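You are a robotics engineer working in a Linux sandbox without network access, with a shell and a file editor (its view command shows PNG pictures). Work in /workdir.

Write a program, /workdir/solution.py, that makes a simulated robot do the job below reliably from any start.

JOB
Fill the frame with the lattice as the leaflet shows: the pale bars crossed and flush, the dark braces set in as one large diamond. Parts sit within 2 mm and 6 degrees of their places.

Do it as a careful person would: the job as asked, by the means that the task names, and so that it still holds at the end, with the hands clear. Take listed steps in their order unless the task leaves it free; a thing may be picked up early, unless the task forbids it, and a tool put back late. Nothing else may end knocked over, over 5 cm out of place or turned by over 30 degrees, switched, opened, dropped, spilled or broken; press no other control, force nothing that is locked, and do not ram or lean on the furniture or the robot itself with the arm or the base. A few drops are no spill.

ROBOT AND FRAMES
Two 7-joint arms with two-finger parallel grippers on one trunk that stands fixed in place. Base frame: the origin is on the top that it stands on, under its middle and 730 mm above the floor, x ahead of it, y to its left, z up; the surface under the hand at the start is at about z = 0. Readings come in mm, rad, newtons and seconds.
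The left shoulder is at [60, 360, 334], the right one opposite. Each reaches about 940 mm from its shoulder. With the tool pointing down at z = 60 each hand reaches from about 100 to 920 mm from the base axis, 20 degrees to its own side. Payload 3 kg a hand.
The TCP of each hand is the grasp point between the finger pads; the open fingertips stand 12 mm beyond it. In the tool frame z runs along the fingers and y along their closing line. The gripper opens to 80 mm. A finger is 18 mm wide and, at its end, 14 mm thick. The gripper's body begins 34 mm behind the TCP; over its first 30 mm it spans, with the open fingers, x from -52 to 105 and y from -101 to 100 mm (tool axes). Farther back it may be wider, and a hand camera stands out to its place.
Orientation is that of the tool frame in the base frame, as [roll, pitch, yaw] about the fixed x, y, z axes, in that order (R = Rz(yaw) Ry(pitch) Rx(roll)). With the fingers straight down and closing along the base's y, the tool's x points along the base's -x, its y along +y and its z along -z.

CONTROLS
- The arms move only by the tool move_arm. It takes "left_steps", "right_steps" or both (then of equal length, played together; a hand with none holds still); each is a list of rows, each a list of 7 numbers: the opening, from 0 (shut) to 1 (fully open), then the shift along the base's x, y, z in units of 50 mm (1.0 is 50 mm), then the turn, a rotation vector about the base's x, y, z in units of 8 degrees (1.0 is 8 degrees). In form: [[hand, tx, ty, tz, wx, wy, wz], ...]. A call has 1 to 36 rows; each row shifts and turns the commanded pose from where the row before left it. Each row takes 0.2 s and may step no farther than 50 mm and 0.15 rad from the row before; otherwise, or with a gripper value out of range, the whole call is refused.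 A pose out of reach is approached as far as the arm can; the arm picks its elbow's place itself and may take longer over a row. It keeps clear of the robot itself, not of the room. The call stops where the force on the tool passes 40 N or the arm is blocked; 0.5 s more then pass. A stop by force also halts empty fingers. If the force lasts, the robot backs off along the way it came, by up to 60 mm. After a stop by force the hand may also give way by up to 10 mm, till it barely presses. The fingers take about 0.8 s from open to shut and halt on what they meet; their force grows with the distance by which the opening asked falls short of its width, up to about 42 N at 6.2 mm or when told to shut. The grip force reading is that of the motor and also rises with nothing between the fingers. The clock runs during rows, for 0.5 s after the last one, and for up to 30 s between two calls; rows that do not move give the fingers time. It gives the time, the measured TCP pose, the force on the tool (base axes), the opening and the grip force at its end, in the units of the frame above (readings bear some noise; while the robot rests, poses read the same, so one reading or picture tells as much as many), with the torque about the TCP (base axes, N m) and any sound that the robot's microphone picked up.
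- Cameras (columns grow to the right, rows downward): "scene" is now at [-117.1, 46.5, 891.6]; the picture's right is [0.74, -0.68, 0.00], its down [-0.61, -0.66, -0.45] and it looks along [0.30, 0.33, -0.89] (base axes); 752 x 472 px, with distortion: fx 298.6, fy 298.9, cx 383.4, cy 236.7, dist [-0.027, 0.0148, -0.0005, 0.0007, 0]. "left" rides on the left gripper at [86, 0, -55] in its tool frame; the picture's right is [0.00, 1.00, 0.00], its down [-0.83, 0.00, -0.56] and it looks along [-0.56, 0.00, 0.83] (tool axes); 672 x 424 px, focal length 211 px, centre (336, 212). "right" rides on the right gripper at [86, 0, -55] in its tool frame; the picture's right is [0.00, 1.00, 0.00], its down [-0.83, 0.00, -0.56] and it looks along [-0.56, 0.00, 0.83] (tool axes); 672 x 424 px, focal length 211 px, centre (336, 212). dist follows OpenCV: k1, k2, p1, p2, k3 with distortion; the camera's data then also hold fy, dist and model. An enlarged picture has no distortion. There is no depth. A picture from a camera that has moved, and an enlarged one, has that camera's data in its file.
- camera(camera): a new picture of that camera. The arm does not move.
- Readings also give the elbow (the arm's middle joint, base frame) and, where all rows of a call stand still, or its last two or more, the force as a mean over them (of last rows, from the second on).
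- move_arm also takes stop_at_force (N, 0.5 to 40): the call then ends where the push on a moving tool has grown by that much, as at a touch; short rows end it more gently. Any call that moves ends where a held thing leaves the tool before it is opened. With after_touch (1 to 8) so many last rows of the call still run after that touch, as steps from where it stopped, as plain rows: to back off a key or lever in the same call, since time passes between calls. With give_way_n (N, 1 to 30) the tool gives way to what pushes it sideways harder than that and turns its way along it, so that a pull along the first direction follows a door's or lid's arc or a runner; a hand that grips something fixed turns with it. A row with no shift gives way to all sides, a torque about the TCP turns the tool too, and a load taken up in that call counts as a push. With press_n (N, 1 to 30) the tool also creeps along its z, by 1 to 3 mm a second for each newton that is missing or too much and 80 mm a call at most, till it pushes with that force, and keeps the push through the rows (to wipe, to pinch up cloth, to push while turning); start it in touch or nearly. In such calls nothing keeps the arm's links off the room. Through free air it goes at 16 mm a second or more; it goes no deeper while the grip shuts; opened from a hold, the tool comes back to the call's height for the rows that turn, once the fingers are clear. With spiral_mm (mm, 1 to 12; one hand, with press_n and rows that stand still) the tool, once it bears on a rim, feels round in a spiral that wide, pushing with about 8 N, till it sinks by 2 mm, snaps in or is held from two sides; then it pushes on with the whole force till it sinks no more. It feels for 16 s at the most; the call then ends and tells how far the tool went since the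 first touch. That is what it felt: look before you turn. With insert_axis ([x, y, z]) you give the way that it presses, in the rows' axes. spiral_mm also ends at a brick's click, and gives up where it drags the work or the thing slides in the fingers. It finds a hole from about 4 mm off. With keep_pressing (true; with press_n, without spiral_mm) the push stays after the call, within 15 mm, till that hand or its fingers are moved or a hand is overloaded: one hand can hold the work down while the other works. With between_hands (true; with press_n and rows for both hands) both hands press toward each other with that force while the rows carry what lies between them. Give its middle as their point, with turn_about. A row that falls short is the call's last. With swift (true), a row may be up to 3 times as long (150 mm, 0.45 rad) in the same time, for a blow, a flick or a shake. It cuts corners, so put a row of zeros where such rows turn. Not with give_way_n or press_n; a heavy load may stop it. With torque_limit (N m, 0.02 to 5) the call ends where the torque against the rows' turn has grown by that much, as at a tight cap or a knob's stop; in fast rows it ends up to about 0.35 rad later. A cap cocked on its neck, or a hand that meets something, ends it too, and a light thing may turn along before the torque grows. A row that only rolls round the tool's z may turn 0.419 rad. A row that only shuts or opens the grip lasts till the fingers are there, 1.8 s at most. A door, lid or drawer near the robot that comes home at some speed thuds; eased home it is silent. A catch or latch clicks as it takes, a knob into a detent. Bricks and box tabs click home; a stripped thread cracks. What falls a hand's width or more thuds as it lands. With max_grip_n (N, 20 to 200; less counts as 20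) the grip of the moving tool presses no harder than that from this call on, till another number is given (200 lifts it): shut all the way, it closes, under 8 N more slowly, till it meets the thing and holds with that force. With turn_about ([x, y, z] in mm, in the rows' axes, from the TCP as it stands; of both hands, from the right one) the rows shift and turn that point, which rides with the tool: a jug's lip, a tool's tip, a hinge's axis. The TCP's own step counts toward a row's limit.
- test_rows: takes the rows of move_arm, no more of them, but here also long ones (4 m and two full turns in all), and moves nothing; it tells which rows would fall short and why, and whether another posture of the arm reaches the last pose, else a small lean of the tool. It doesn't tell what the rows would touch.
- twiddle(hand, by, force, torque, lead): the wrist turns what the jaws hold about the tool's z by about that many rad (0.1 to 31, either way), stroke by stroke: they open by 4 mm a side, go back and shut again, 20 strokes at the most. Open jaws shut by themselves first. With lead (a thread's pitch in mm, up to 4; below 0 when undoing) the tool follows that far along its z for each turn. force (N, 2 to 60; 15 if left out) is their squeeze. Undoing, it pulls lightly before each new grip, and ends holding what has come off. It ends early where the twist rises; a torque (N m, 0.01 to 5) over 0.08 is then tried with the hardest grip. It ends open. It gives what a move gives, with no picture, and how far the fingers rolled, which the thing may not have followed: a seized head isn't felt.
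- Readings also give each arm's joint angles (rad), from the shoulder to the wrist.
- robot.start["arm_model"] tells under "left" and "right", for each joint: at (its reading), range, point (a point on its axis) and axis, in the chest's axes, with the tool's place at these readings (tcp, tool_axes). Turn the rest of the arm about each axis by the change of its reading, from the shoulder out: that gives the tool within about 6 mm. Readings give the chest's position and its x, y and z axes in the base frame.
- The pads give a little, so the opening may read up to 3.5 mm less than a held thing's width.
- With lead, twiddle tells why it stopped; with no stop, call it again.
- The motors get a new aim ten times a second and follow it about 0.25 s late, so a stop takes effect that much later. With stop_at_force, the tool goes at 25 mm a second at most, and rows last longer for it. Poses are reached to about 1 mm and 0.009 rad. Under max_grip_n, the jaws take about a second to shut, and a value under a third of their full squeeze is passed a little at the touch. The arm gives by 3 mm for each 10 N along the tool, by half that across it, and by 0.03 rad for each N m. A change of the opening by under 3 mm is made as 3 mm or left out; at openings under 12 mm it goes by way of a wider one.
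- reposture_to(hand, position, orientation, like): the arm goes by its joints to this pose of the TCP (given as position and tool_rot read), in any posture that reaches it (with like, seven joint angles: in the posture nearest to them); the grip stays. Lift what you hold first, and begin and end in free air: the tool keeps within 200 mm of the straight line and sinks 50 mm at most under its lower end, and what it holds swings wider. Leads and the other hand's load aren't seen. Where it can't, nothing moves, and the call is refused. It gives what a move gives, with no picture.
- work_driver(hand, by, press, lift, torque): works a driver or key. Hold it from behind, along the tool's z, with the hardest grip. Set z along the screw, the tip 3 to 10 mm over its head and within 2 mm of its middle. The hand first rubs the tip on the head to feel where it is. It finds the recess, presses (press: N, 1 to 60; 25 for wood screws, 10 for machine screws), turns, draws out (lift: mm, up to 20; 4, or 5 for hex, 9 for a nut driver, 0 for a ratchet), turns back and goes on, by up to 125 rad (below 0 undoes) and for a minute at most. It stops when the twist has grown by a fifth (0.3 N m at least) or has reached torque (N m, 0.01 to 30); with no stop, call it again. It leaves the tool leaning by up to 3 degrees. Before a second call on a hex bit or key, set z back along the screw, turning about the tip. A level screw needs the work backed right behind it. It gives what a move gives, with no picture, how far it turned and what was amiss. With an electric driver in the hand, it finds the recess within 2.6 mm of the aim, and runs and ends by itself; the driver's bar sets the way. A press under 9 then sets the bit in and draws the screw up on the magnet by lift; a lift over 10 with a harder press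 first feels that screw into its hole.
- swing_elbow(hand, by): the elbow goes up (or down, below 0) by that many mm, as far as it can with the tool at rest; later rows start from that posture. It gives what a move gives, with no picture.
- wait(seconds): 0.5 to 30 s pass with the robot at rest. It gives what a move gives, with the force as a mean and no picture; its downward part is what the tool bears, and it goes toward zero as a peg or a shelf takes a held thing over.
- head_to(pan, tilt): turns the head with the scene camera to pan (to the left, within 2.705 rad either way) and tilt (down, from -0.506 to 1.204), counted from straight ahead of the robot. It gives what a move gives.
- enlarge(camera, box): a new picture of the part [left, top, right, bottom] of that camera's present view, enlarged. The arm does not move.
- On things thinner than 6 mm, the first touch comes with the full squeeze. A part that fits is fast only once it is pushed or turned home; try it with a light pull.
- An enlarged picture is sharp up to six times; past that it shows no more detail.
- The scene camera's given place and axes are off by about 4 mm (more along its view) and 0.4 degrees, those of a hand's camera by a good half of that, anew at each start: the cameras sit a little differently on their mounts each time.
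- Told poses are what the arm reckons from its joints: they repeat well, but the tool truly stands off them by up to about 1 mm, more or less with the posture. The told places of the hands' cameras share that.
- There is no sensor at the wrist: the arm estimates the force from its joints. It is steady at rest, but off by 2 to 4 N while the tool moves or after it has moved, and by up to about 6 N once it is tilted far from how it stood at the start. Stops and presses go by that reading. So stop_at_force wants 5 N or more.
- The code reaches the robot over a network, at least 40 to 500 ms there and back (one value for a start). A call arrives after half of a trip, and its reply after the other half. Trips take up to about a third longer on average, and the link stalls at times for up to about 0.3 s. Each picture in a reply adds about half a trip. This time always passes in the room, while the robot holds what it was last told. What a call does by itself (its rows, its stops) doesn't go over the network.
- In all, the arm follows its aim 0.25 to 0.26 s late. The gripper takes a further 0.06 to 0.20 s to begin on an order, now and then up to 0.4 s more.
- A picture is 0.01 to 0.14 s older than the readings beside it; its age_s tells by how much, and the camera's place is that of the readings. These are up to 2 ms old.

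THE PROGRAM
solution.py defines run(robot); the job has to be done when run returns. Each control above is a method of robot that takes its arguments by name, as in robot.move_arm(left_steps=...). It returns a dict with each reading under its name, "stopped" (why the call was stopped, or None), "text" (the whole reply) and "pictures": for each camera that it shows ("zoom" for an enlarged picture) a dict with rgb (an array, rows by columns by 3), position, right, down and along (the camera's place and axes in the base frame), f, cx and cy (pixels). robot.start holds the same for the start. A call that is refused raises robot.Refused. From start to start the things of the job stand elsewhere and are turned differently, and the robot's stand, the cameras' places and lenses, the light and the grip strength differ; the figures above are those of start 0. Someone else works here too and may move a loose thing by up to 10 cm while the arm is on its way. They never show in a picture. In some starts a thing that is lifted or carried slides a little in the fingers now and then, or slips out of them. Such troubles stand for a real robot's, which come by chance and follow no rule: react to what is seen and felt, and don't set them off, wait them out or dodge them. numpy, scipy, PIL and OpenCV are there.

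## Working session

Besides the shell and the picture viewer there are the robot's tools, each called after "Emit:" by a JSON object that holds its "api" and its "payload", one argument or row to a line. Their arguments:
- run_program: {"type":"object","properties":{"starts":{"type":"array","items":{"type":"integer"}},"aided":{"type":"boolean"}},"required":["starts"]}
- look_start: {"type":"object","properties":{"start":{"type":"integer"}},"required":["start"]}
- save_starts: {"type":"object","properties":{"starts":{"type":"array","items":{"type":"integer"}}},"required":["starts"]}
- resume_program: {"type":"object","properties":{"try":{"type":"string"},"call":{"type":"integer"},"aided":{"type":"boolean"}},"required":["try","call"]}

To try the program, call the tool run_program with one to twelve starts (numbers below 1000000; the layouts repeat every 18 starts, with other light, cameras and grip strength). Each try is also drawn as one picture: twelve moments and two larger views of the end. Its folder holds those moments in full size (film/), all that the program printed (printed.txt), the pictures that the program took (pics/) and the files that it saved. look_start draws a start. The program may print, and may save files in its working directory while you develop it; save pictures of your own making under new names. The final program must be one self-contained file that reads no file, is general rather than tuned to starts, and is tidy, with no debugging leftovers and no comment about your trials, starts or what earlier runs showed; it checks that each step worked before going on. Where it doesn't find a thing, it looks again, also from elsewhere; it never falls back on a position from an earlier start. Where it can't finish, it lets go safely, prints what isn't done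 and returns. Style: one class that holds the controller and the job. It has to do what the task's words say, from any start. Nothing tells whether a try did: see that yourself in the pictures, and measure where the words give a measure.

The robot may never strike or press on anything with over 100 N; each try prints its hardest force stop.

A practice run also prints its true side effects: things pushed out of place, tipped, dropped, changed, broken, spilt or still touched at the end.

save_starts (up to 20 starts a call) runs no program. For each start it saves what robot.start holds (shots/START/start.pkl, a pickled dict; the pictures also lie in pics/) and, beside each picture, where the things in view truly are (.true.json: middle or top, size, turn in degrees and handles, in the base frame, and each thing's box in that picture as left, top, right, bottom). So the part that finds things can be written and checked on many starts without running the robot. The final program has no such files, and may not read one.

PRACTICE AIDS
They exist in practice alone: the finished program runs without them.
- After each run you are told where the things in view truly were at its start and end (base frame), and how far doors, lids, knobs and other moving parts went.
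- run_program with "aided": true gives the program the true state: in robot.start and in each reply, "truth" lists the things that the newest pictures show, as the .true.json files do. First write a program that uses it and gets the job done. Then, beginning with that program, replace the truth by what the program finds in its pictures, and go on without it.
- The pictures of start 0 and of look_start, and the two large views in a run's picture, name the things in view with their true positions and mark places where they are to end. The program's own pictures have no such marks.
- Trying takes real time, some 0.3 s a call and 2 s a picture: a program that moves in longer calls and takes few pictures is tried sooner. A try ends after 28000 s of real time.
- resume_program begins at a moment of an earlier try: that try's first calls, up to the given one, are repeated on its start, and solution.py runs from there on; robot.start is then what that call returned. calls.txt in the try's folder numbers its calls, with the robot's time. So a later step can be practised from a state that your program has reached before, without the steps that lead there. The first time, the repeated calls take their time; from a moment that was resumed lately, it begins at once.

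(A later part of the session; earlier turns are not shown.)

```bash
cd /workdir && wc -l src/* && cat src/00_head.py src/10_kin.py src/20_motion.py
```

```text
  133 src/00_head.py
   70 src/10_kin.py
  125 src/20_motion.py
   54 src/30_view.py
  101 src/40_fit.py
  253 src/45_parts.py
   81 src/50_map.py
   89 src/55_survey.py
  225 src/60_plan.py
  270 src/70_skills.py
   89 src/80_job.py
    3 src/99_tail.py
 1493 total
"""Fill the lattice frame: three bars, three bars across them, then the diamond of eight braces.

Lengths are in mm and angles in degrees; a pose is a 4 x 4 matrix in the base frame.
A part's own axes are x along it, y through its thickness and z up when it stands on its edge.
"""
import contextlib
import itertools
import math
from types import SimpleNamespace

import cv2
import numpy as np
from scipy import ndimage
from scipy.spatial import ConvexHull
from scipy.spatial.transform import Rotation

HANDS = ("left", "right")

# The kit.
LENGTH = {"bar": 191.0, "brace": 57.0}
THICK, TALL, CHAMFER = 5.0, 16.0, 0.8
PITCH = 46.25
INNER, OUTER = 90.0, 106.0
BOARD_Z, RAIL_Z, FLOOR_Z, TOP_Z = 11.0, 16.0, 14.0, 30.0
# The board and what is fixed on it, as seen from the frame's middle: x from, x to, y from, y to, top.
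BOARD = (-143, 167, -390, 390, BOARD_Z)
FITTINGS = [(-107, 131, 191, 209, RAIL_Z), (-107, 131, 331, 349, RAIL_Z), (-95, 112, -214, -190, RAIL_Z),
            (-95, 112, -322, -298, RAIL_Z), (-119, 119, -69, 69, RAIL_Z), (-69, 69, -119, 119, RAIL_Z),
            (-140, -119, -69, 69, BOARD_Z)]
BENCH_HALF = 545.0  # farther to the side than this, the bench belongs to other kits
WALL, WALL_Z = 350.0, 900.0  # the window wall, as seen from the frame's middle
LEAFLET_SLOPE, LEAFLET_Z = 2.05, 270.0
FOOT, FOOT_ROOM, FOOT_Z = 78, 104, 300.0  # an arm's foot: its radius, and how near the robot lets a hand come
MAP_CORNER, MAP_SIZE = np.array([-100.0, -1100.0]), (1100, 2200)

# The hand.
FULL_GAP, TIP, PAD_HALF = 80.0, 12.0, 9.0
DOWN = np.diag([-1.0, 1.0, -1.0, 1.0])
CAMERA = np.array([[0.0, -0.8275, -0.5616, 86.0], [1.0, 0.0, 0.0, 0.0],
                   [0.0, -0.5616, 0.8275, -55.0], [0.0, 0.0, 0.0, 1.0]])
SAFE_Z, EASY_RADIUS, HOVER = 380.0, 430.0, 45.0
AHEAD, WIDE = [176, 0, 496, 262], [116, 0, 556, 278]  # parts of a hand camera's picture that the fingers leave free

FLUSH = 1.3  # by how much a part may feel higher or lower than the rim
PATIENCE = 24  # how many rounds in a row may bring no further part in

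# What each further handling of a part costs in planning.
RELAY, HAND_OVER = 20.0, 25.0


def shift(x=0.0, y=0.0, z=0.0):
    pose = np.eye(4)
    pose[:3, 3] = x, y, z
    return pose


def screw(six):
    """The pose with this shift and rotation vector."""
    pose = shift(*six[:3])
    pose[:3, :3] = cv2.Rodrigues(np.radians(np.array(six[3:], float)))[0]
    return pose


def unscrew(pose):
    return np.r_[pose[:3, 3], Rotation.from_matrix(pose[:3, :3]).as_rotvec(degrees=True)]


def turn(x=0.0, y=0.0, z=0.0):
    return screw((0, 0, 0, x, y, z))


def carry(pose, points):
    """Points taken along by one pose or by each of several."""
    return points @ np.swapaxes(pose[..., :3, :3], -1, -2) + pose[..., None, :3, 3]


def grid(*axes):
    return np.array(list(itertools.product(*axes)), float)


def wrap(angle, period=360.0):
    return (angle + period / 2) % period - period / 2


def heading(vector):
    return math.degrees(math.atan2(vector[1], vector[0]))


inverse = np.linalg.inv
length = np.linalg.norm


class Surprise(Exception):
    """A step did not work out, so the bench has to be looked over anew."""


class LatticeJob:
    """The controller of both arms, and the job."""

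    def __init__(self, robot):
        self.robot = robot
        self.state = dict(robot.start)
        self.arms = {hand: self.arm_model(hand) for hand in HANDS}
        self.aim = {hand: self.tool(hand) for hand in HANDS}
        self.readings = {hand: 1 for hand in HANDS}
        self.gap = {hand: FULL_GAP for hand in HANDS}
        self.mount = {hand: np.eye(4) for hand in HANDS}
        self.held = {hand: None for hand in HANDS}
        self.parked = {hand: False for hand in HANDS}
        self.tint = {}
        self.finger_points, self.body_points = self.hand_shape()
        self.grips = {(kind, flat): self.grip_table(kind, flat) for kind in LENGTH for flat in (False, True)}
        self.refused = []
        self.frame = self.overview = None
        self.places = self.leaflet()
        self.parts = []
        self.surveys, self.doubts = 0, []
        self.leaflet_foot, self.foreign = np.array([BOARD[1] + 6]), None
        self.ground = self.solid = self.tight = self.wide = np.zeros(MAP_SIZE[::-1], np.float32)

    @staticmethod
    def leaflet():
        """The parts' places in the frame, numbered by the leaflet's steps."""
        def place(step, kind, x, y, yaw, flip=0):
            pose = shift(x * PITCH, y * PITCH, FLOOR_Z + TALL / 2) @ turn(z=yaw) @ turn(x=flip)
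            return SimpleNamespace(step=step, kind=kind, pose=pose, done=False, tries=0, pressed=0)

        places = [place(2, "bar", k, 0, 90) for k in (0, 1, -1)] + [place(3, "bar", 0, k, 0, 180) for k in (0, 1, -1)]
        for step, side in ((4, 1), (5, -1)):
            places += [place(step, "brace", x, y * side, -math.copysign(45, x * side))
                       for x, y in ((1.5, 0.5), (0.5, 1.5), (-0.5, 1.5), (-1.5, 0.5))]
        return places

    # ---------------------------------------------------------------- kinematics

    def arm_model(self, hand):
        model = self.robot.start["arm_model"][hand]
        chest = np.array(self.state["chest position"], float)
        axes = np.array(model["axis"], float)
        axes /= length(axes, axis=1, keepdims=True)
        tool = shift(*(chest + model["tcp"]))
        tool[:3, :3] = Rotation.from_matrix(np.array(model["tool_axes"]).T).as_matrix()
        low, high = np.array(model["range"], float).T
        low[3] = max(low[3], 0.62)  # the elbow stays bent
        arm = SimpleNamespace(at=np.array(model["at"], float), low=low, high=high, axes=axes, tool=tool,
                              points=chest + np.array(model["point"], float),
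                              cross=np.array([np.cross(np.eye(3), axis) for axis in axes]))
        arm.base = arm.points[0, :2]
        arm.ready = np.array([0.0, 0.3, 0.0, 2.1, 0.0, 0.74, (low[6] + high[6]) / 2])
        arm.rest = np.array([0.0, -0.8, 0.0, 1.6, 0.0, 1.4, arm.ready[6]])
        arm.mid_twist = heading(-self.forward(arm, arm.ready[None])[0][0, :3, 0])
        return arm

    @staticmethod
    def forward(arm, joints):
        """Tool poses, with the joints' points and axes, for rows of joint angles."""
        chain = np.tile(np.eye(4), (len(joints), 1, 1))
        points, axes = np.empty((2, len(joints), 7, 3))
        for i, cross in enumerate(arm.cross):
            points[:, i] = chain[:, :3, :3] @ arm.points[i] + chain[:, :3, 3]
            axes[:, i] = chain[:, :3, :3] @ arm.axes[i]
            angle = (joints[:, i] - arm.at[i])[:, None, None]
            chain[:, :3, :3] = chain[:, :3, :3] @ (np.eye(3) + np.sin(angle) * cross + (1 - np.cos(angle)) * (cross @ cross))
            chain[:, :3, 3] = points[:, i] - chain[:, :3, :3] @ arm.points[i]
        return chain @ arm.tool, points, axes

    def posture(self, hand, poses):
        """Elbow-up joint angles for tool poses, and their strain: infinite where a pose is out of reach."""
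        arm, poses = self.arms[hand], np.reshape(poses, (-1, 4, 4))
        polar = self.to_polar(hand, poses)
        joints = np.tile(arm.ready, (len(poses), 1))
        joints[:, 0] = np.radians(polar[:, 0]) * np.sign(arm.axes[0, 2])
        joints[:, 6] -= np.radians(polar[:, 3]) * np.sign(arm.axes[6] @ arm.tool[:3, 2])
        ease = np.array([1.0, 1.0, 0.05, 1.0, 1.0, 1.0, 1.0])
        for _ in range(16):
            joints = np.clip(joints, arm.low + 0.06, arm.high - 0.06)
            tool, points, axes = self.forward(arm, joints)
            spin = Rotation.from_matrix(poses[:, :3, :3] @ tool[:, :3, :3].transpose(0, 2, 1)).as_rotvec()
            error = np.c_[(poses[:, :3, 3] - tool[:, :3, 3]) / 300, spin]
            slope = np.concatenate([np.cross(axes, tool[:, None, :3, 3] - points) / 300, axes], axis=2)
            eased = slope * ease[:, None]
            step = (eased @ np.linalg.solve(slope.transpose(0, 2, 1) @ eased + 2e-3 * np.eye(6), error[..., None]))[..., 0]
            joints = joints + step * np.minimum(1.0, 0.5 / (np.abs(step).max(axis=1, keepdims=True) + 1e-9))
        margin = np.minimum(joints - arm.low, arm.high - joints)
        strain = np.exp(-margin / 0.15).sum(axis=1) + 0.2 * joints[:, 2] ** 2 + 0.1 * joints[:, 4] ** 2
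        return joints, np.where((length(error, axis=1) < 1e-3) & (np.abs(joints[:, 2]) < 0.7), strain, np.inf)

    def to_polar(self, hand, poses):
        """Poses as bearing, radius and height about the arm's base, twist from the wrist's middle, and lean."""
        arm = self.arms[hand]
        x, y = (poses[:, :2, 3] - arm.base).T
        bearing = np.degrees(np.arctan2(y, x))
        qx, qy, qz, qw = Rotation.from_matrix((poses @ DOWN)[:, :3, :3]).as_quat().T
        yaw = 2 * np.arctan2(qz, qw)
        lean = Rotation.from_rotvec(np.outer(-yaw, [0, 0, 1])) * Rotation.from_quat(np.c_[qx, qy, qz, qw])
        twist = wrap(np.degrees(yaw) - bearing - arm.mid_twist)
        return np.c_[bearing, np.hypot(x, y), poses[:, 2, 3], twist, lean.as_rotvec(degrees=True)[:, :2]]

    def from_polar(self, hand, bearing, radius, height, twist, lean_x=0.0, lean_y=0.0):
        arm = self.arms[hand]
        return (shift(*arm.base, height) @ turn(z=bearing) @ shift(radius) @ turn(z=twist + arm.mid_twist)
                @ turn(lean_x, lean_y) @ DOWN)

    # -------------------------------------------------------------------- motion

    def tool(self, hand):
        pose = shift(*self.state[hand + "_position"])
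        pose[:3, :3] = Rotation.from_euler("xyz", self.state[hand + "_tool_rot"]).as_matrix()
        return pose

    def rows(self, hand, poses, step=math.inf, swing=math.inf):
        """Rows that lead from the commanded pose through these poses, none longer than step and swing."""
        rows, last = [], self.aim[hand]
        for pose in poses:
            way, spin = pose[:3, 3] - last[:3, 3], unscrew(pose @ inverse(last))[3:]
            count = max(1, math.ceil(max(length(way) / step, length(spin) / swing)))
            rows += [[self.gap[hand] / FULL_GAP, *(way / count / 50).tolist(), *(spin / count / 8).tolist()]] * count
            last = pose
        return rows

    def move(self, hand, poses, step=48.0, **options):
        """Go through the poses; False where the arm was stopped or fell short.

        After a stop the commanded pose is known only roughly, so it is averaged from the readings that follow.
        """
        rows = self.rows(hand, poses, step, 8.4)
        self.parked[hand] = False
        for first in range(0, len(rows), 36):
            self.state.update(self.robot.move_arm(**{hand + "_steps": rows[first:first + 36]}, **options))
            if self.state["stopped"]:
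                break
        miss = unscrew(inverse(poses[-1]) @ self.tool(hand))
        arrived = not self.state["stopped"] and length(miss[:3]) < 8 and length(miss[3:]) < 4
        if not arrived:
            self.aim[hand], self.readings[hand] = self.tool(hand), 0
        elif length(self.state[hand + "_force"]) < 6 and not options:
            self.readings[hand] += 1
            self.aim[hand] = poses[-1] @ screw(miss / self.readings[hand])
        else:
            self.aim[hand] = poses[-1]
        self.check_hold(hand)
        return arrived

    def check_hold(self, hand):
        held = self.held[hand]
        if held and not -3.6 < self.state[hand + "_finger_gap"] - held.width < 2.5:
            self.held[hand] = None
            self.doubts.append(self.aim[hand][:2, 3])
            self.note("lost", self.state[hand + "_finger_gap"], held.width, self.tool(hand)[:3, 3])
            raise Surprise(f"the {hand} hand does not hold its {held.kind}")

    def objection(self, hand, way, then):
        """What the arm has against going through these poses from its present posture; empty if nothing."""
        picked = [way[i] for i in np.unique(np.linspace(0, len(way) - 1, 30).round().astype(int))] + list(then)
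        try:
            text = self.robot.test_rows(**{hand + "_steps": self.rows(hand, picked)})["text"]
        except self.robot.Refused as refusal:
            return str(refusal)
        return text if "fall short" in text else ""

    def set_gap(self, hand, gap):
        self.gap[hand] = gap
        self.state.update(self.robot.move_arm(**{hand + "_steps": [[gap / FULL_GAP] + [0.0] * 6] * 2}))

    def reposture(self, hand, joints):
        """Go by the joints into this posture, high above the bench."""
        pose = self.forward(self.arms[hand], joints[None])[0][0]
        try:
            self.state.update(self.robot.reposture_to(
                hand=hand, position=pose[:3, 3].tolist(), like=joints.tolist(),
                orientation=Rotation.from_matrix(pose[:3, :3]).as_euler("xyz").tolist()))
        except self.robot.Refused:
            return False
        arrived = length(self.tool(hand)[:3, 3] - pose[:3, 3]) < 8
        self.aim[hand], self.readings[hand] = (pose, 1) if arrived else (self.tool(hand), 0)
        self.parked[hand] = False
        self.check_hold(hand)
        return arrived

    def easy_pose(self, hand, pose, bearing=None):
        """The upright pose in the direction of this one, at an easy radius and at the height where nothing stands."""
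        polar = self.to_polar(hand, pose[None])[0]
        return self.from_polar(hand, bearing or polar[0], EASY_RADIUS, SAFE_Z, np.clip(polar[3], -140, 140))

    def rise(self, hand):
        if self.aim[hand][2, 3] < SAFE_Z + 200:
            self.move(hand, self.route(hand, self.aim[hand], self.easy_pose(hand, self.aim[hand])))

    def park(self, hand):
        """Raise the arm tall over its own base, where it leaves the other one the most room."""
        if not self.parked[hand]:
            self.rise(hand)
            self.parked[hand] = self.reposture(hand, self.arms[hand].rest)

    def route(self, hand, start, goal):
        """Poses from start to goal round the arm's base, kept off the wall and lifted over whatever stands between."""
        first, last = self.to_polar(hand, np.array([start, goal]))
        change = last - first
        way = length([math.radians(change[0]) * max(first[1], last[1]), change[1], change[2]])
        count = max(2, math.ceil(max(way / 44, length([change[0] + change[3], *change[4:]]) / 7.8)))
        poses = np.array([self.from_polar(hand, *(first + change * k / count)) for k in range(count + 1)])
        poses[:, 0, 3] = np.minimum(poses[:, 0, 3], max(start[0, 3], goal[0, 3], EASY_RADIUS))
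        poses[:, 2, 3] += ndimage.maximum_filter1d(self.lift_needed(hand, poses), 3, mode="nearest")
        return [*poses, goal]

    def travel(self, hand, goal, then=(), alone=True):
        """Take the hand to a pose in free air, from which it can go on through the poses then.

        The other arm is parked first, unless both are at work. What the arm can't do is kept out of later plans.
        """
        if alone:
            self.park(HANDS[hand == "left"])
        way, objection = [], "parked"
        if not self.parked[hand]:
            way = self.route(hand, self.aim[hand], goal)
            objection = self.objection(hand, way, then)
        if objection and "no clear posture" not in objection:
            self.rise(hand)
            easy = self.easy_pose(hand, goal, None if alone else math.copysign(20, self.arms[hand].base[1]))
            self.reposture(hand, self.posture(hand, easy)[0][0])
            way = self.route(hand, self.aim[hand], goal)
            objection = self.objection(hand, way, then)
        if objection or not self.move(hand, way):
            self.refused.append((hand, [goal, *then][-1]))
            if not objection:
                raise Surprise(f"the {hand} arm was held up on its way")
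        return not objection
```

```bash
cd /workdir && cat src/60_plan.py src/70_skills.py
```

```text
    # ------------------------------------------------------------------ planning

    @staticmethod
    def seat(pose):
        """A part's pose turned about its length so that z is up, however it lies."""
        return max((pose @ turn(x=angle) for angle in (0, 90, 180, 270)), key=lambda turned: turned[2, 2])

    @staticmethod
    def grip_table(kind, flat):
        """All the ways to take a part from above, as tool poses in its seat's axes.

        With a skewed approach, the shutting fingers turn the part into the grip. A brace can also be taken by its ends.
        """
        width, height = (TALL, THICK) if flat else (THICK, TALL)
        depth = THICK - 0.7 if flat else 12.0 if kind == "bar" else 7.0
        spots = (0, 23, 46, 69, 84) if kind == "bar" else (0, 13, 19)
        rows = []
        for pitch, flip, play in itertools.product((0, -10, 10, -18, 18, -25, 25, -35, 35, -45, 45), (0, 180), (13.0, 7.0)):
            lean = math.radians(pitch)
            tips = shift(z=height / 2 - depth + PAD_HALF * abs(math.sin(lean))) @ turn(z=flip) @ turn(y=pitch) @ DOWN
            tool, cost = tips @ shift(z=-TIP), (pitch / 25) ** 2 + (1.0 if play < 10 else 0.0)
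            for spot, skew in itertools.product({*spots, *(-spot for spot in spots)}, (0, -25, 25, -45, 45)):
                twist = math.radians(abs(skew))
                gap = width / math.cos(twist) + 2 * (PAD_HALF + depth * abs(math.tan(lean))) * math.tan(twist) + play
                grip = shift(spot) @ tool
                off_centre = abs(spot) / LENGTH[kind]
                rows.append((shift(spot) @ turn(z=skew) @ tool, grip, gap, width, abs(skew),
                             cost + 16 * off_centre ** 2 + abs(skew) / 8))
            for aside in (0.0, -4.0, 4.0) if kind == "brace" else ():
                lowest = PAD_HALF * np.clip(pitch / (10 if flat else 30), -1, 1) * math.cos(lean) * (-1 if flip else 1)
                grip = turn(z=90) @ shift(aside * (1 if flat or pitch == 0 else 0.5) - lowest) @ tool
                rows.append((grip, grip, LENGTH[kind] + play, LENGTH[kind], 0.0, cost + 2 + abs(aside) / 3))
        names = ("approach", "grip", "gap", "width", "skew", "cost")
        table = SimpleNamespace(**{name: np.array(column) for name, column in zip(names, zip(*rows))})
        table.slack = 1.2 if flat else depth - 4.0
        return table

    def reach(self, hand, tools, gaps, slack):
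        """Tool poses raised till the fingers clear all things, and their costs.

        The cost is infinite where that takes more than slack, where the body is in the way, or out of reach.
        """
        rise = np.maximum(self.sunk(self.tight, tools, self.fingers(gaps)) + 0.6, 0)
        tools = tools.copy()
        tools[:, 2, 3] += rise
        good = (rise <= slack) & (self.sunk(self.wide, tools, self.body_points) < -2)
        for other, pose in self.refused:
            if other == hand:
                good &= length((tools - pose)[:, :3] * [70, 70, 70, 1], axis=(1, 2)) > 30
        cost = np.full(len(tools), np.inf)
        if good.any():
            radius = length(tools[good, :2, 3] - self.arms[hand].base, axis=1)
            hardest = tools[good]
            hardest[radius < EASY_RADIUS, 2, 3] += HOVER
            cost[good] = 2 * self.posture(hand, hardest)[1] + (radius / 600) ** 3
        return tools, cost, rise

    def insertions(self, hand, places, grips):
        """For each grip, the cheapest way to one of these places: its cost, the place, and the part's seat there."""
        kind = places[0].kind
        tips = carry(grips, np.array([[0, 0, TIP]]))[:, 0]
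        upright = (np.abs(grips[:, 1, 1]) > 0.99) & (grips[:, 2, 2] < -0.87)
        near_end = LENGTH[kind] / 2 - tips[:, 0] * np.sign(grips[:, 0, 0])
        fit = upright & (np.abs(tips[:, 0]) < (75 if kind == "bar" else 8)) & (near_end < 85)
        ways = [(place, self.frame @ self.seat(place.pose) @ turn(z=yaw)) for place in places for yaw in (0, 180)]
        costs = np.full((len(ways), len(grips)), np.inf)
        for k, (place, seat) in enumerate(ways if fit.any() else []):
            under = carry(seat, self.footprint(kind, False))
            if (self.heights(self.solid, under) <= self.heights(self.ground, under)).all():
                costs[k, fit] = self.reach(hand, seat @ grips[fit], 15.0, 1.0 if kind == "bar" else 10.0)[1] + place.tries
        return costs.min(axis=0), [ways[k] for k in costs.argmin(axis=0)]

    @staticmethod
    def taking_spots(kind, grips):
        """For grips on a flat part, where along it the other hand can take it over; nan where it can't."""
        away = -np.sign(grips[:, 0, 2])
        spots = carry(grips, np.array([[0, 0, TIP]]))[:, 0, 0] - away * (27 if kind == "brace" else 45)
        leaning = (np.abs(np.abs(grips[:, 0, 2]) - 0.42) < 0.08) & (np.abs(grips[:, 1, 1]) > 0.99)
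        return np.where(leaning & (np.abs(spots) < LENGTH[kind] / 2 - 11), spots, math.nan)

    def onward(self, hand, places, flat):
        """For each grip of the table, the cost of what is still to do once a part is held so."""
        table = self.grips[places[0].kind, flat]
        if flat:
            return np.where(np.isnan(self.taking_spots(places[0].kind, table.grip)), RELAY, 0) + HAND_OVER + RELAY
        cost = np.full(len(table.cost), RELAY)
        square = table.skew == 0
        cost[square] = np.minimum(self.insertions(hand, places, table.grip[square])[0], RELAY)
        return cost

    @staticmethod
    def suits(part, place):
        """Whether a part, loose or held, can go to a place as it is or once it is stood up."""
        return part.kind == place.kind and (part.kind == "brace" or part.pose[2, 2] * place.pose[2, 2] > -0.7)

    def grasps(self, hand, part, rows=slice(None)):
        """Tool poses that take a part where it is with these rows of the grip table, their costs, and their rise."""
        flat = self.lies_flat(part.pose)
        table, seat = self.grips[part.kind, flat], self.seat(part.pose)
        tools, cost, rise = self.reach(hand, seat @ table.approach[rows], table.gap[rows], table.slack)
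        turned = tools @ inverse(table.grip[rows])
        swept = self.sunk(self.ground, turned, self.footprint(part.kind, flat)) + rise
        shut = self.sunk(self.ground, tools, self.fingers(table.width[rows] + 2))
        cost[(shut > 0) | (table.skew[rows] > 0) & (swept > 1.5)] = np.inf
        return tools, cost + table.cost[rows] + rise / 2, rise

    def in_the_way(self, part):
        """Whether a part lies in or on the frame, or on top of another part."""
        line = carry(part.pose, grid(np.linspace(-0.5, 0.5, 60) * LENGTH[part.kind], [0], [0]))
        if np.abs(carry(inverse(self.frame), line)[:, :2]).max(axis=1).min() < INNER + 8:
            return True
        for other in self.parts:
            local = carry(inverse(self.seat(other.pose)), line)
            reach = np.array([LENGTH[other.kind], TALL if self.lies_flat(other.pose) else THICK]) / 2
            if ((np.abs(local[:, :2]) < reach).all(axis=1) & (local[:, 2] > 3)).any():
                return True
        return False

    def plan(self, parts, places):
        """The cheapest grasp of one of these parts, with a view to these places; None if there is none."""
        plans = []
        for hand, flat in itertools.product(HANDS, {self.lies_flat(part.pose) for part in parts}):
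            onward = self.onward(hand, places, flat)
            for part in parts:
                if self.lies_flat(part.pose) == flat:
                    _, cost, rise = self.grasps(hand, part)
                    cost += np.where(rise > 3, np.maximum(onward, RELAY), onward)
                    row = int(np.argmin(cost))
                    plans.append(SimpleNamespace(cost=cost[row] + 10 * part.tries, hand=hand, part=part, row=row))
        return min((plan for plan in plans if plan.cost < np.inf), key=lambda plan: plan.cost, default=None)

    def free_seats(self, kind, flat):
        """Seats on bare, level board or table, with room round them for the fingers."""
        spots = carry(self.frame, grid(np.arange(-200, 150, 25), np.arange(-500, 501, 25), [0]))
        spots = spots[np.abs(carry(inverse(self.frame), spots)[:, :2]).max(axis=1) > OUTER]
        spots[:, 2] = self.heights(self.ground, spots)
        spots = spots[(spots[:, 2] <= BOARD_Z) & (self.heights(self.wide, spots) == spots[:, 2])]
        seats = np.tile([turn(z=yaw) for yaw in range(0, 360, 30)], (len(spots), 1, 1))
        seats[:, :3, 3] = np.repeat(spots, 12, axis=0) + [0, 0, (THICK if flat else TALL) / 2]
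        under = carry(seats, self.footprint(kind, flat, 8.0))
        level = (self.heights(self.wide, under) < under[..., 2] + 0.1) & (self.heights(self.ground, under) > under[..., 2] - 0.1)
        return seats[level.all(axis=1)]

    def prospects(self, seats, places, flat, count):
        """For each seat, the cost of taking a part from there to one of the places, by the best so many grips."""
        table, best = self.grips[places[0].kind, flat], np.full(len(seats), 1000.0)
        for hand in HANDS:
            ahead = self.onward(hand, places, flat) + table.cost
            ahead[(table.skew > 0) | (table.gap < table.width + 10)] = np.inf
            for row in np.argsort(ahead)[:count]:
                best = np.minimum(best, self.reach(hand, seats @ table.approach[row], table.gap[row], 1.2)[1] + ahead[row])
        return best

    def resting_place(self, hand, places):
        """The tool pose that sets the held part down where it is best taken on from; None if there is none."""
        held = self.held[hand]
        seats = self.free_seats(held.kind, held.flat)
        tools, cost, rise = self.reach(hand, seats @ inverse(held.seat), held.width + 12, 10.0)
        cost += length(seats[:, :2, 3] - self.aim[hand][:2, 3], axis=1) / 200 + 10 * rise
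        good = np.flatnonzero(cost < np.inf)
        if len(good) == 0:
            return None
        good = good[::1 + len(good) // 500]
        return tools[good[np.argmin(cost[good] + self.prospects(seats[good], places, held.flat, 4))]]

    def meeting(self, giver, place):
        """Tool poses for the giver and the taker of the flat part in hand, so that it ends standing as place needs."""
        held, taker = self.held[giver], HANDS[giver == "left"]
        grip = inverse(held.seat)
        spot, away = self.taking_spots(held.kind, grip[None])[0], -np.sign(grip[0, 2])
        if np.isnan(spot):
            return None
        rolls = [roll for roll in (90, -90) if held.kind == "brace" or (turn(x=-roll) @ held.pose)[2, 2] * place.pose[2, 2] > 0]
        options = []
        for roll, yaw, tilt, x, y in itertools.product(rolls, range(0, 360, 20), (35, 45, 55), (300, 360, 420), (-150, -75, 0, 75, 150)):
            seat = shift(x, y, 110) @ turn(z=yaw) @ turn(x=-math.copysign(tilt, roll))
            taken = turn(x=roll) @ shift(spot, 0, 0.5) @ turn(z=90 + 90 * away) @ turn(y=25) @ DOWN @ shift(z=-TIP)
            options.append((seat @ grip, seat @ taken, roll))
        gives, takes, rolls = (np.array(column) for column in zip(*options))
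        apart = (takes - gives)[:, 1, 2] * np.sign(self.arms[giver].base[1])
        over_frame = np.abs(carry(inverse(self.frame), gives[:, :3, 3])[:, :2]).max(axis=1) < OUTER + 40
        cost = self.reach(giver, gives, 30.0, 0.0)[1] + self.reach(taker, takes, 24.0, 0.0)[1] - 2 * apart + 3 * over_frame
        best = np.argmin(np.where(apart > 0.5, cost, np.inf))
        return (gives[best], takes[best], rolls[best]) if cost[best] < np.inf and apart[best] > 0.5 else None

    @staticmethod
    def touches(spot):
        """Tool poses that set the shut fingertips on a spot, turned and leaning in all ways, and the costs of the leans."""
        ways = grid(range(0, 360, 30), (0, -10, 10, -18, 18, -30, 30, -42, 42))
        poses = [spot @ turn(z=yaw) @ turn(y=pitch) @ DOWN @ shift(PAD_HALF * np.sign(pitch), 0, -TIP) for yaw, pitch in ways]
        return np.array(poses), (ways[:, 1] / 18) ** 2

    def slide(self, part, places):
        """The hand and its two poses that drag a part under the shut fingertips to where a grip can take it.

        Where no single drag does that, it is dragged towards the middle of the bench.
        The part must be off the map. It follows the fingers only part of the way.
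        """
        kind, flat, seat = part.kind, self.lies_flat(part.pose), self.seat(part.pose)
        ways = np.array([(far * math.cos(angle), far * math.sin(angle), 0, 0, 0, spin) for far in (8, 16, 30, 60, 110)
                         for angle in np.arange(16) * math.pi / 8 + math.radians(heading(self.frame[:2, 0]))
                         for spin in np.array([0, -1, 1, -2, 2, -4, 4]) * 700 / LENGTH[kind]])

        def dragged(way):
            return shift(*seat[:3, 3]) @ screw(way) @ shift(*-seat[:3, 3])

        foot = self.footprint(kind, flat, -2.0)
        paths = np.array([[dragged(way * share) @ seat for share in (0.2, 0.4, 0.65, 0.85, 1.0)] for way in ways])
        free = self.sunk(self.tight, paths, foot).max(axis=1) < max(self.sunk(self.tight, seat, foot), 0) + 1.5
        if not free.any():
            return None
        ways = ways[free]
        costs = self.prospects(paths[free, 2], places, flat, 130) + length(ways, axis=1) / 20
        costs += (costs > 1000) * length(paths[free, 2, :2, 3] - [300, 0], axis=1) / 5
        spots = grid(np.array([0, -0.2, 0.2, -0.38, 0.38]) * LENGTH[kind], (0, -4, 4), [(THICK if flat else TALL) / 2])
        touches, awkward = (np.concatenate(column) for column in zip(*(self.touches(seat @ shift(*spot)) for spot in spots)))
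        awkward += length(touches[:, :2, 3] - seat[:2, 3], axis=1) * 4 / LENGTH[kind]
        starts = {hand: self.reach(hand, touches, 0.0, 1.0)[1] + awkward for hand in HANDS}
        for way in ways[np.argsort(costs)[:15]]:
            totals = np.array([starts[hand] + self.reach(hand, dragged(way) @ touches, 0.0, 1.0)[1] for hand in HANDS])
            arm, row = np.unravel_index(np.argmin(totals), totals.shape)
            if totals[arm, row] < np.inf:
                return HANDS[arm], touches[row], dragged(way) @ touches[row]
        return None

    # ------------------------------------------------------------------ handling

    def lower(self, hand, pose, force, step=4.0):
        """Go down to a pose gently; gives by how much a touch ended it early."""
        self.move(hand, [pose], step=step, stop_at_force=force)
        return self.tool(hand)[2, 3] - pose[2, 3] if self.state["stopped"] else 0.0

    def lift(self, hand, height=HOVER):
        self.move(hand, [shift(z=min(height, 6)) @ self.aim[hand], shift(z=height) @ self.aim[hand]], step=12.0)

    def ease_into(self, hand, pose):
        """Come to a pose from a little way off, since the arm leaves out very small moves."""
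        return self.move(hand, [shift(z=4) @ pose @ turn(1, 1, 1), pose], step=12.0)

    def look_at(self, hand, part):
        """Refine a part's pose from just above it; False where it is not there, or not lying as was thought."""
        spread = (5, 0.05, 5, 0.05, 4, 0.05) if self.lies_flat(part.pose) else (5, 5, 0.05, 0.05, 0.05, 4)
        slides = np.arange(-24, 25, 8) if part.kind == "bar" else [0]
        view = self.photo(hand, WIDE)
        pose, share = max((self.fit_lengthwise(part.kind, part.pose, slides, [view], spread, reaches)
                           for reaches in ((6, 3, 1.5, 1), (2, 1))), key=lambda fit: fit[1])
        off = unscrew(inverse(part.pose) @ pose)
        self.note("look", part.kind, off, share)
        if share < 0.4 or length(off[:3] * [0.2 if part.kind == "bar" else 1, 1, 1]) > 6:
            return False
        part.pose = pose
        self.draw_parts()
        return True

    def pick(self, plan):
        """Take the planned part and lift it; False where the plan has to be made anew."""
        hand, part, row = plan.hand, plan.part, [plan.row]
        flat = self.lies_flat(part.pose)
        table = self.grips[part.kind, flat]
        self.gap[hand] = table.gap[plan.row]
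        (pose,), *_ = self.grasps(hand, part, row)
        if not self.travel(hand, shift(z=HOVER) @ pose, then=[pose]):
            return False
        part.tries += 1
        if not self.look_at(hand, part):
            self.doubts.append(part.pose[:2, 3])
            raise Surprise(f"a {part.kind} is not where it was")
        (pose,), (cost,), _ = self.grasps(hand, part, row)
        if cost == np.inf:
            part.tries -= 0.7
            return False
        self.ease_into(hand, shift(z=22) @ pose)
        if self.lower(hand, pose, 8) > 2.5:
            raise Surprise(f"the fingers met something above a {part.kind}")
        self.set_gap(hand, 0.0)
        nominal = inverse(table.grip[plan.row])
        seat = self.seat(part.pose)
        slid = unscrew(inverse(self.tool(hand)) @ seat @ table.approach[plan.row])
        self.held[hand] = SimpleNamespace(kind=part.kind, flat=flat, width=table.width[plan.row], pose=inverse(seat) @ part.pose,
                                          seat=screw(slid * [1, 0, 1, 0, 1, 0]) @ nominal, square=table.skew[plan.row] == 0)
        self.parts.remove(part)
        self.draw_parts()
        self.check_hold(hand)
        self.lift(hand)
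        return True

    def let_go(self, hand, gap):
        self.held[hand] = None
        self.set_gap(hand, gap)

    def set_down(self, hand, places):
        """Stand or lay the held part on a free spot, where it can be taken with a better grip.

        A bar that is the wrong way up for these places is tipped over onto its face.
        """
        held = self.held[hand]
        for _ in range(4):
            pose = self.resting_place(hand, places)
            if pose is not None and self.travel(hand, shift(z=HOVER) @ pose, then=[pose]):
                break
        else:
            raise Surprise(f"there is no way to set down a {held.kind}")
        if not self.suits(held, places[0]):
            self.move(hand, [shift(z=12) @ pose @ held.seat @ turn(x=22) @ inverse(held.seat)], step=12.0, stop_at_force=10)
            self.let_go(hand, 44.0)
            raise Surprise("a bar had to be laid down")
        self.move(hand, [shift(z=12) @ pose], step=12.0, stop_at_force=10)
        early = self.lower(hand, shift(z=-4) @ pose, 6) - 4
        self.let_go(hand, held.width + 12)
        self.lift(hand)
        if early > 6:
            raise Surprise(f"a {held.kind} was set down on something")
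        line = pose @ held.seat
        seat = shift(*line[:2, 3], self.heights(self.ground, line[:3, 3]) + (THICK if held.flat else TALL) / 2)
        self.parts.append(SimpleNamespace(kind=held.kind, pose=seat @ turn(z=heading(line[:2, 0])) @ held.pose, tries=0))
        self.draw_parts()

    def hand_over(self, giver, place):
        """Pass a flat part to the other hand, which takes it by its faces; gives the hand that then holds it."""
        held, taker = self.held[giver], HANDS[giver == "left"]
        for _ in range(4):
            meeting = self.meeting(giver, place)
            if meeting is None:
                break
            give, take, roll = meeting
            self.gap[taker] = 24.0
            if not self.travel(giver, give) or not self.travel(taker, take @ shift(z=-90), then=[take], alone=False):
                continue
            if not self.move(taker, [take @ shift(z=-25), take], step=10.0, stop_at_force=8):
                self.move(taker, [take @ shift(z=-90)])
                break
            self.set_gap(taker, 0.0)
            if not 2 < self.state[taker + "_finger_gap"] < THICK + 2:
                self.set_gap(taker, 24.0)
                self.move(taker, [take @ shift(z=-90)])
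                break
            seat = inverse(take) @ give @ held.seat @ turn(x=roll)
            self.held[taker] = SimpleNamespace(kind=held.kind, flat=False, width=THICK, seat=seat,
                                               pose=turn(x=-roll) @ held.pose, square=False)
            self.let_go(giver, 30.0)
            self.move(giver, [give @ shift(z=-20), give @ shift(z=-90)], step=15.0)
            return taker
        return giver

    def drag(self, parts, places):
        """Drag one of these parts, which no grip can take, out into the open; False where there is no way."""
        for part in parts:
            self.parts.remove(part)
            self.draw_parts()
            for _ in range(4):
                hand, start, end = self.slide(part, places) or (None,) * 3
                if hand is None:
                    break
                self.gap[hand] = 0.0
                if self.travel(hand, shift(z=HOVER) @ start, then=[start, end]):
                    self.lower(hand, shift(z=2) @ start, 8)
                    self.move(hand, [shift(z=-2.8) @ start, shift(z=-2.8) @ end], step=4.0, stop_at_force=25)
                    self.lift(hand)
                    self.doubts.append(end[:2, 3])
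                    self.survey()
                    return True
            self.parts.append(part)
            self.draw_parts()
        return False

    def measure(self, hand, target):
        """From above its place: the frame's pose, and the held part's seat in the hand, out of one picture.

        The part is held back a little, so that its end shows against the floor.
        """
        held = self.held[hand]
        for back in (18, 45, -5) if held.kind == "bar" else (6, 14, -2):
            self.ease_into(hand, target @ shift(-np.sign(held.seat[0, 0]) * back, 0, TALL + 5) @ inverse(held.seat))
            view = self.photo(hand, AHEAD)
            frame = self.fit_frame(view, self.frame, (3, 3, 0.5, 0.1, 0.1, 1), (30, 15, 8, 4))
            pose, share = self.fit_lengthwise(held.kind, view.tool @ held.seat, (0, -5, 5, -10, 10, -16, 16, -22, 22), [view],
                                              (3, 0.5, 0.2, 0.3, 0.1, 0.4), (3.5, 1.5, 0.8, 0.5), fingers=view.tool)
            end = grid(np.sign(held.seat[0, 0]) * (LENGTH[held.kind] / 2 + np.array([-2.5, 2.5])), [0], (-7, 7))
            within, beyond = np.fmin(*self.sample(view, self.likeness(view, "held"), carry(pose, end)).reshape(2, 2).T)
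            self.note("measure", frame is not None and unscrew(inverse(self.frame) @ frame), unscrew(inverse(view.tool @ held.seat) @ pose), within - beyond, share)
            if frame is not None and share > 0.6 and within - beyond > 0.1:
                held.seat = inverse(view.tool) @ pose
                return frame
        raise Surprise(f"the {held.kind} in the hand, or the frame, is not to be made out")

    def beside(self, hand, target):
        """The tool pose that rests the held part on top of the frame beside its place, on the side with more room."""
        held = self.held[hand]
        sides = [target @ shift(0, side * (12 if held.kind == "bar" else 7), TALL) for side in (-1, 1)]
        return max(sides, key=lambda side: min(length(side[:2, 3] - arm.base) for arm in self.arms.values())) @ inverse(held.seat)

    def level(self, hand, target):
        """Rest the held part on top of the frame, so that it comes to sit level in the fingers."""
        held, beside = self.held[hand], self.beside(hand, target)
        self.move(hand, [shift(z=max(14, self.aim[hand][2, 3] - beside[2, 3])) @ beside, shift(z=14) @ beside], step=12.0)
        self.lower(hand, shift(z=-10) @ beside, 16, step=3.0)
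        rest = self.tool(hand) @ held.seat
        self.note("level", rest[2, 3] - TOP_Z - TALL / 2, self.state[hand + "_force"])
        if not self.state["stopped"] or abs(rest[2, 3] - TOP_Z - TALL / 2) > 7:
            raise Surprise("the top of the frame is not where it should be")
        held.seat = inverse(self.tool(hand)) @ shift(*rest[:2, 3], TOP_Z + TALL / 2) @ turn(z=heading(rest[:2, 0]))

    def enter(self, hand, target, proud):
        """Lower the held part into its place, to within proud of its seat; False where it catches.

        One end goes in first, and is then slid up to the wall before it, so that the other end clears its own.
        """
        held = self.held[hand]
        dip = math.degrees(6.2 / LENGTH[held.kind])
        steps = [(-1.3, TALL + 6, dip), (-1.3, TALL - 0.5, dip), (1.2, TALL - 0.5, dip), (1.2, TALL - 3.5, 0),
                 (0.2, TALL - 6, 0), (0.2, proud, 0)]
        ways = [np.array([target @ shift(end * along, 0, up - TALL / 2) @ turn(y=end * angle) @ shift(z=TALL / 2)
                          @ inverse(held.seat) for along, up, angle in steps])
                for end in np.sign(held.seat[0, 0]) * np.array([1, -1, 0])]
        poses = next((way for way in ways if self.reach(hand, way[1:2], held.width, 0.0)[1][0] < np.inf), ways[-1])
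        self.ease_into(hand, poses[0])
        self.move(hand, poses[1:], step=2.0, stop_at_force=14)
        early, push = self.tool(hand)[2, 3] - poses[-1][2, 3], self.state[hand + "_force"][2]
        self.note("insert", early, unscrew(inverse(poses[-1]) @ self.tool(hand)), self.state[hand + "_force"])
        caught = early > 1.6 or push > 6.5
        if caught:
            self.lift(hand, HOVER - early - proud)
        return not caught

    def insert(self, hand, places):
        """Set the held part into one of these places and press it flush; False where this grip does not allow that."""
        held = self.held[hand]
        (cost,), ((place, target),) = self.insertions(hand, places, inverse(held.seat)[None])
        if cost == np.inf or held.flat or not held.square or not self.suits(held, place):
            return False
        pose = target @ inverse(held.seat)
        (end,), _, (proud,) = self.reach(hand, pose[None], 15.0, 10.0)
        if not self.travel(hand, shift(z=HOVER) @ pose, then=[self.beside(hand, target), end]):
            return False
        place.tries += 1
        inside = inverse(self.frame) @ target
        for _ in range(3):
            self.level(hand, target)
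            target = self.measure(hand, target) @ inside
            if self.enter(hand, target, proud):
                self.let_go(hand, 15.0)
                self.lift(hand, 30)
                self.press(place, FLUSH)
                return True
        raise Surprise(f"a {held.kind} does not go into its place")

    def push(self, spot, force):
        """Push on a spot of the lattice with shut fingertips, and on the rim beside it; gives how much higher it feels."""
        far = int(abs(spot[1]) > abs(spot[0]))
        rim = (np.floor(spot / PITCH) + 0.5) * PITCH
        rim[far] = math.copysign((INNER + OUTER) / 2, spot[far])
        touches, awkward = self.touches(self.frame @ shift(*spot, TOP_Z))
        across = shift(*self.frame[:2, :2] @ (rim - spot))
        costs = np.array([awkward + self.reach(hand, touches, 0.0, 1.0)[1] + self.reach(hand, across @ touches, 0.0, 1.0)[1]
                          + np.abs(self.to_polar(hand, touches) - self.to_polar(hand, self.aim[hand][None]))[:, 3] / 60
                          + 10 * self.parked[hand] for hand in HANDS])
        for arm, row in zip(*np.unravel_index(np.argsort(costs, axis=None)[:12], costs.shape)):
            hand, pair = HANDS[arm], [touches[row], across @ touches[row]]
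            self.gap[hand] = 0.0
            if costs[arm, row] < np.inf and self.travel(hand, shift(z=24) @ pair[0], then=[shift(z=-6) @ pose for pose in pair]):
                heights = []
                for touch in pair:
                    self.move(hand, [shift(z=24) @ touch, shift(z=12) @ touch], step=12.0)
                    self.lower(hand, shift(z=-7) @ touch, force, step=2.5)
                    heights.append(self.tool(hand)[2, 3])
                    self.lift(hand, 24)
                self.note("press", heights[0] - heights[1], heights[1] - pair[1][2, 3])
                return heights[0] - heights[1]
        raise Surprise("no finger can get at the lattice")

    def press(self, place, tolerance):
        """Push a part home and feel whether it is flush: a bar near both ends, a brace on its middle, and else harder."""
        ends = carry(place.pose, grid((-0.37 * LENGTH[place.kind], 0.37 * LENGTH[place.kind]), [0], [0]))[:, :2]
        spots = ends if place.kind == "bar" else [place.pose[:2, 3]]
        if any([abs(self.push(spot, 18)) > tolerance for spot in spots]):
            for spot in ends if place.kind == "brace" else ():
                self.push(spot, 28)
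            if any([abs(self.push(spot, 28)) > tolerance for spot in spots]):
                raise Surprise(f"a {place.kind} is not flush")
        place.done = True
        self.draw_ground()

    def press_fallen(self, places):
        """Press home a loose part that already stands in one of these places; False where there is none."""
        for part, place in itertools.product(self.parts, places):
            off = inverse(self.frame @ place.pose) @ part.pose
            in_place = length(off[:2, 3]) < 3 and abs(off[0, 0]) > 0.99 and abs(off[2, 2]) > 0.97
            if in_place and self.suits(part, place) and place.pressed < 3:
                place.pressed += 1
                self.parts.remove(part)
                self.draw_parts()
                self.press(place, FLUSH + 0.6)
                return True
        return False
```

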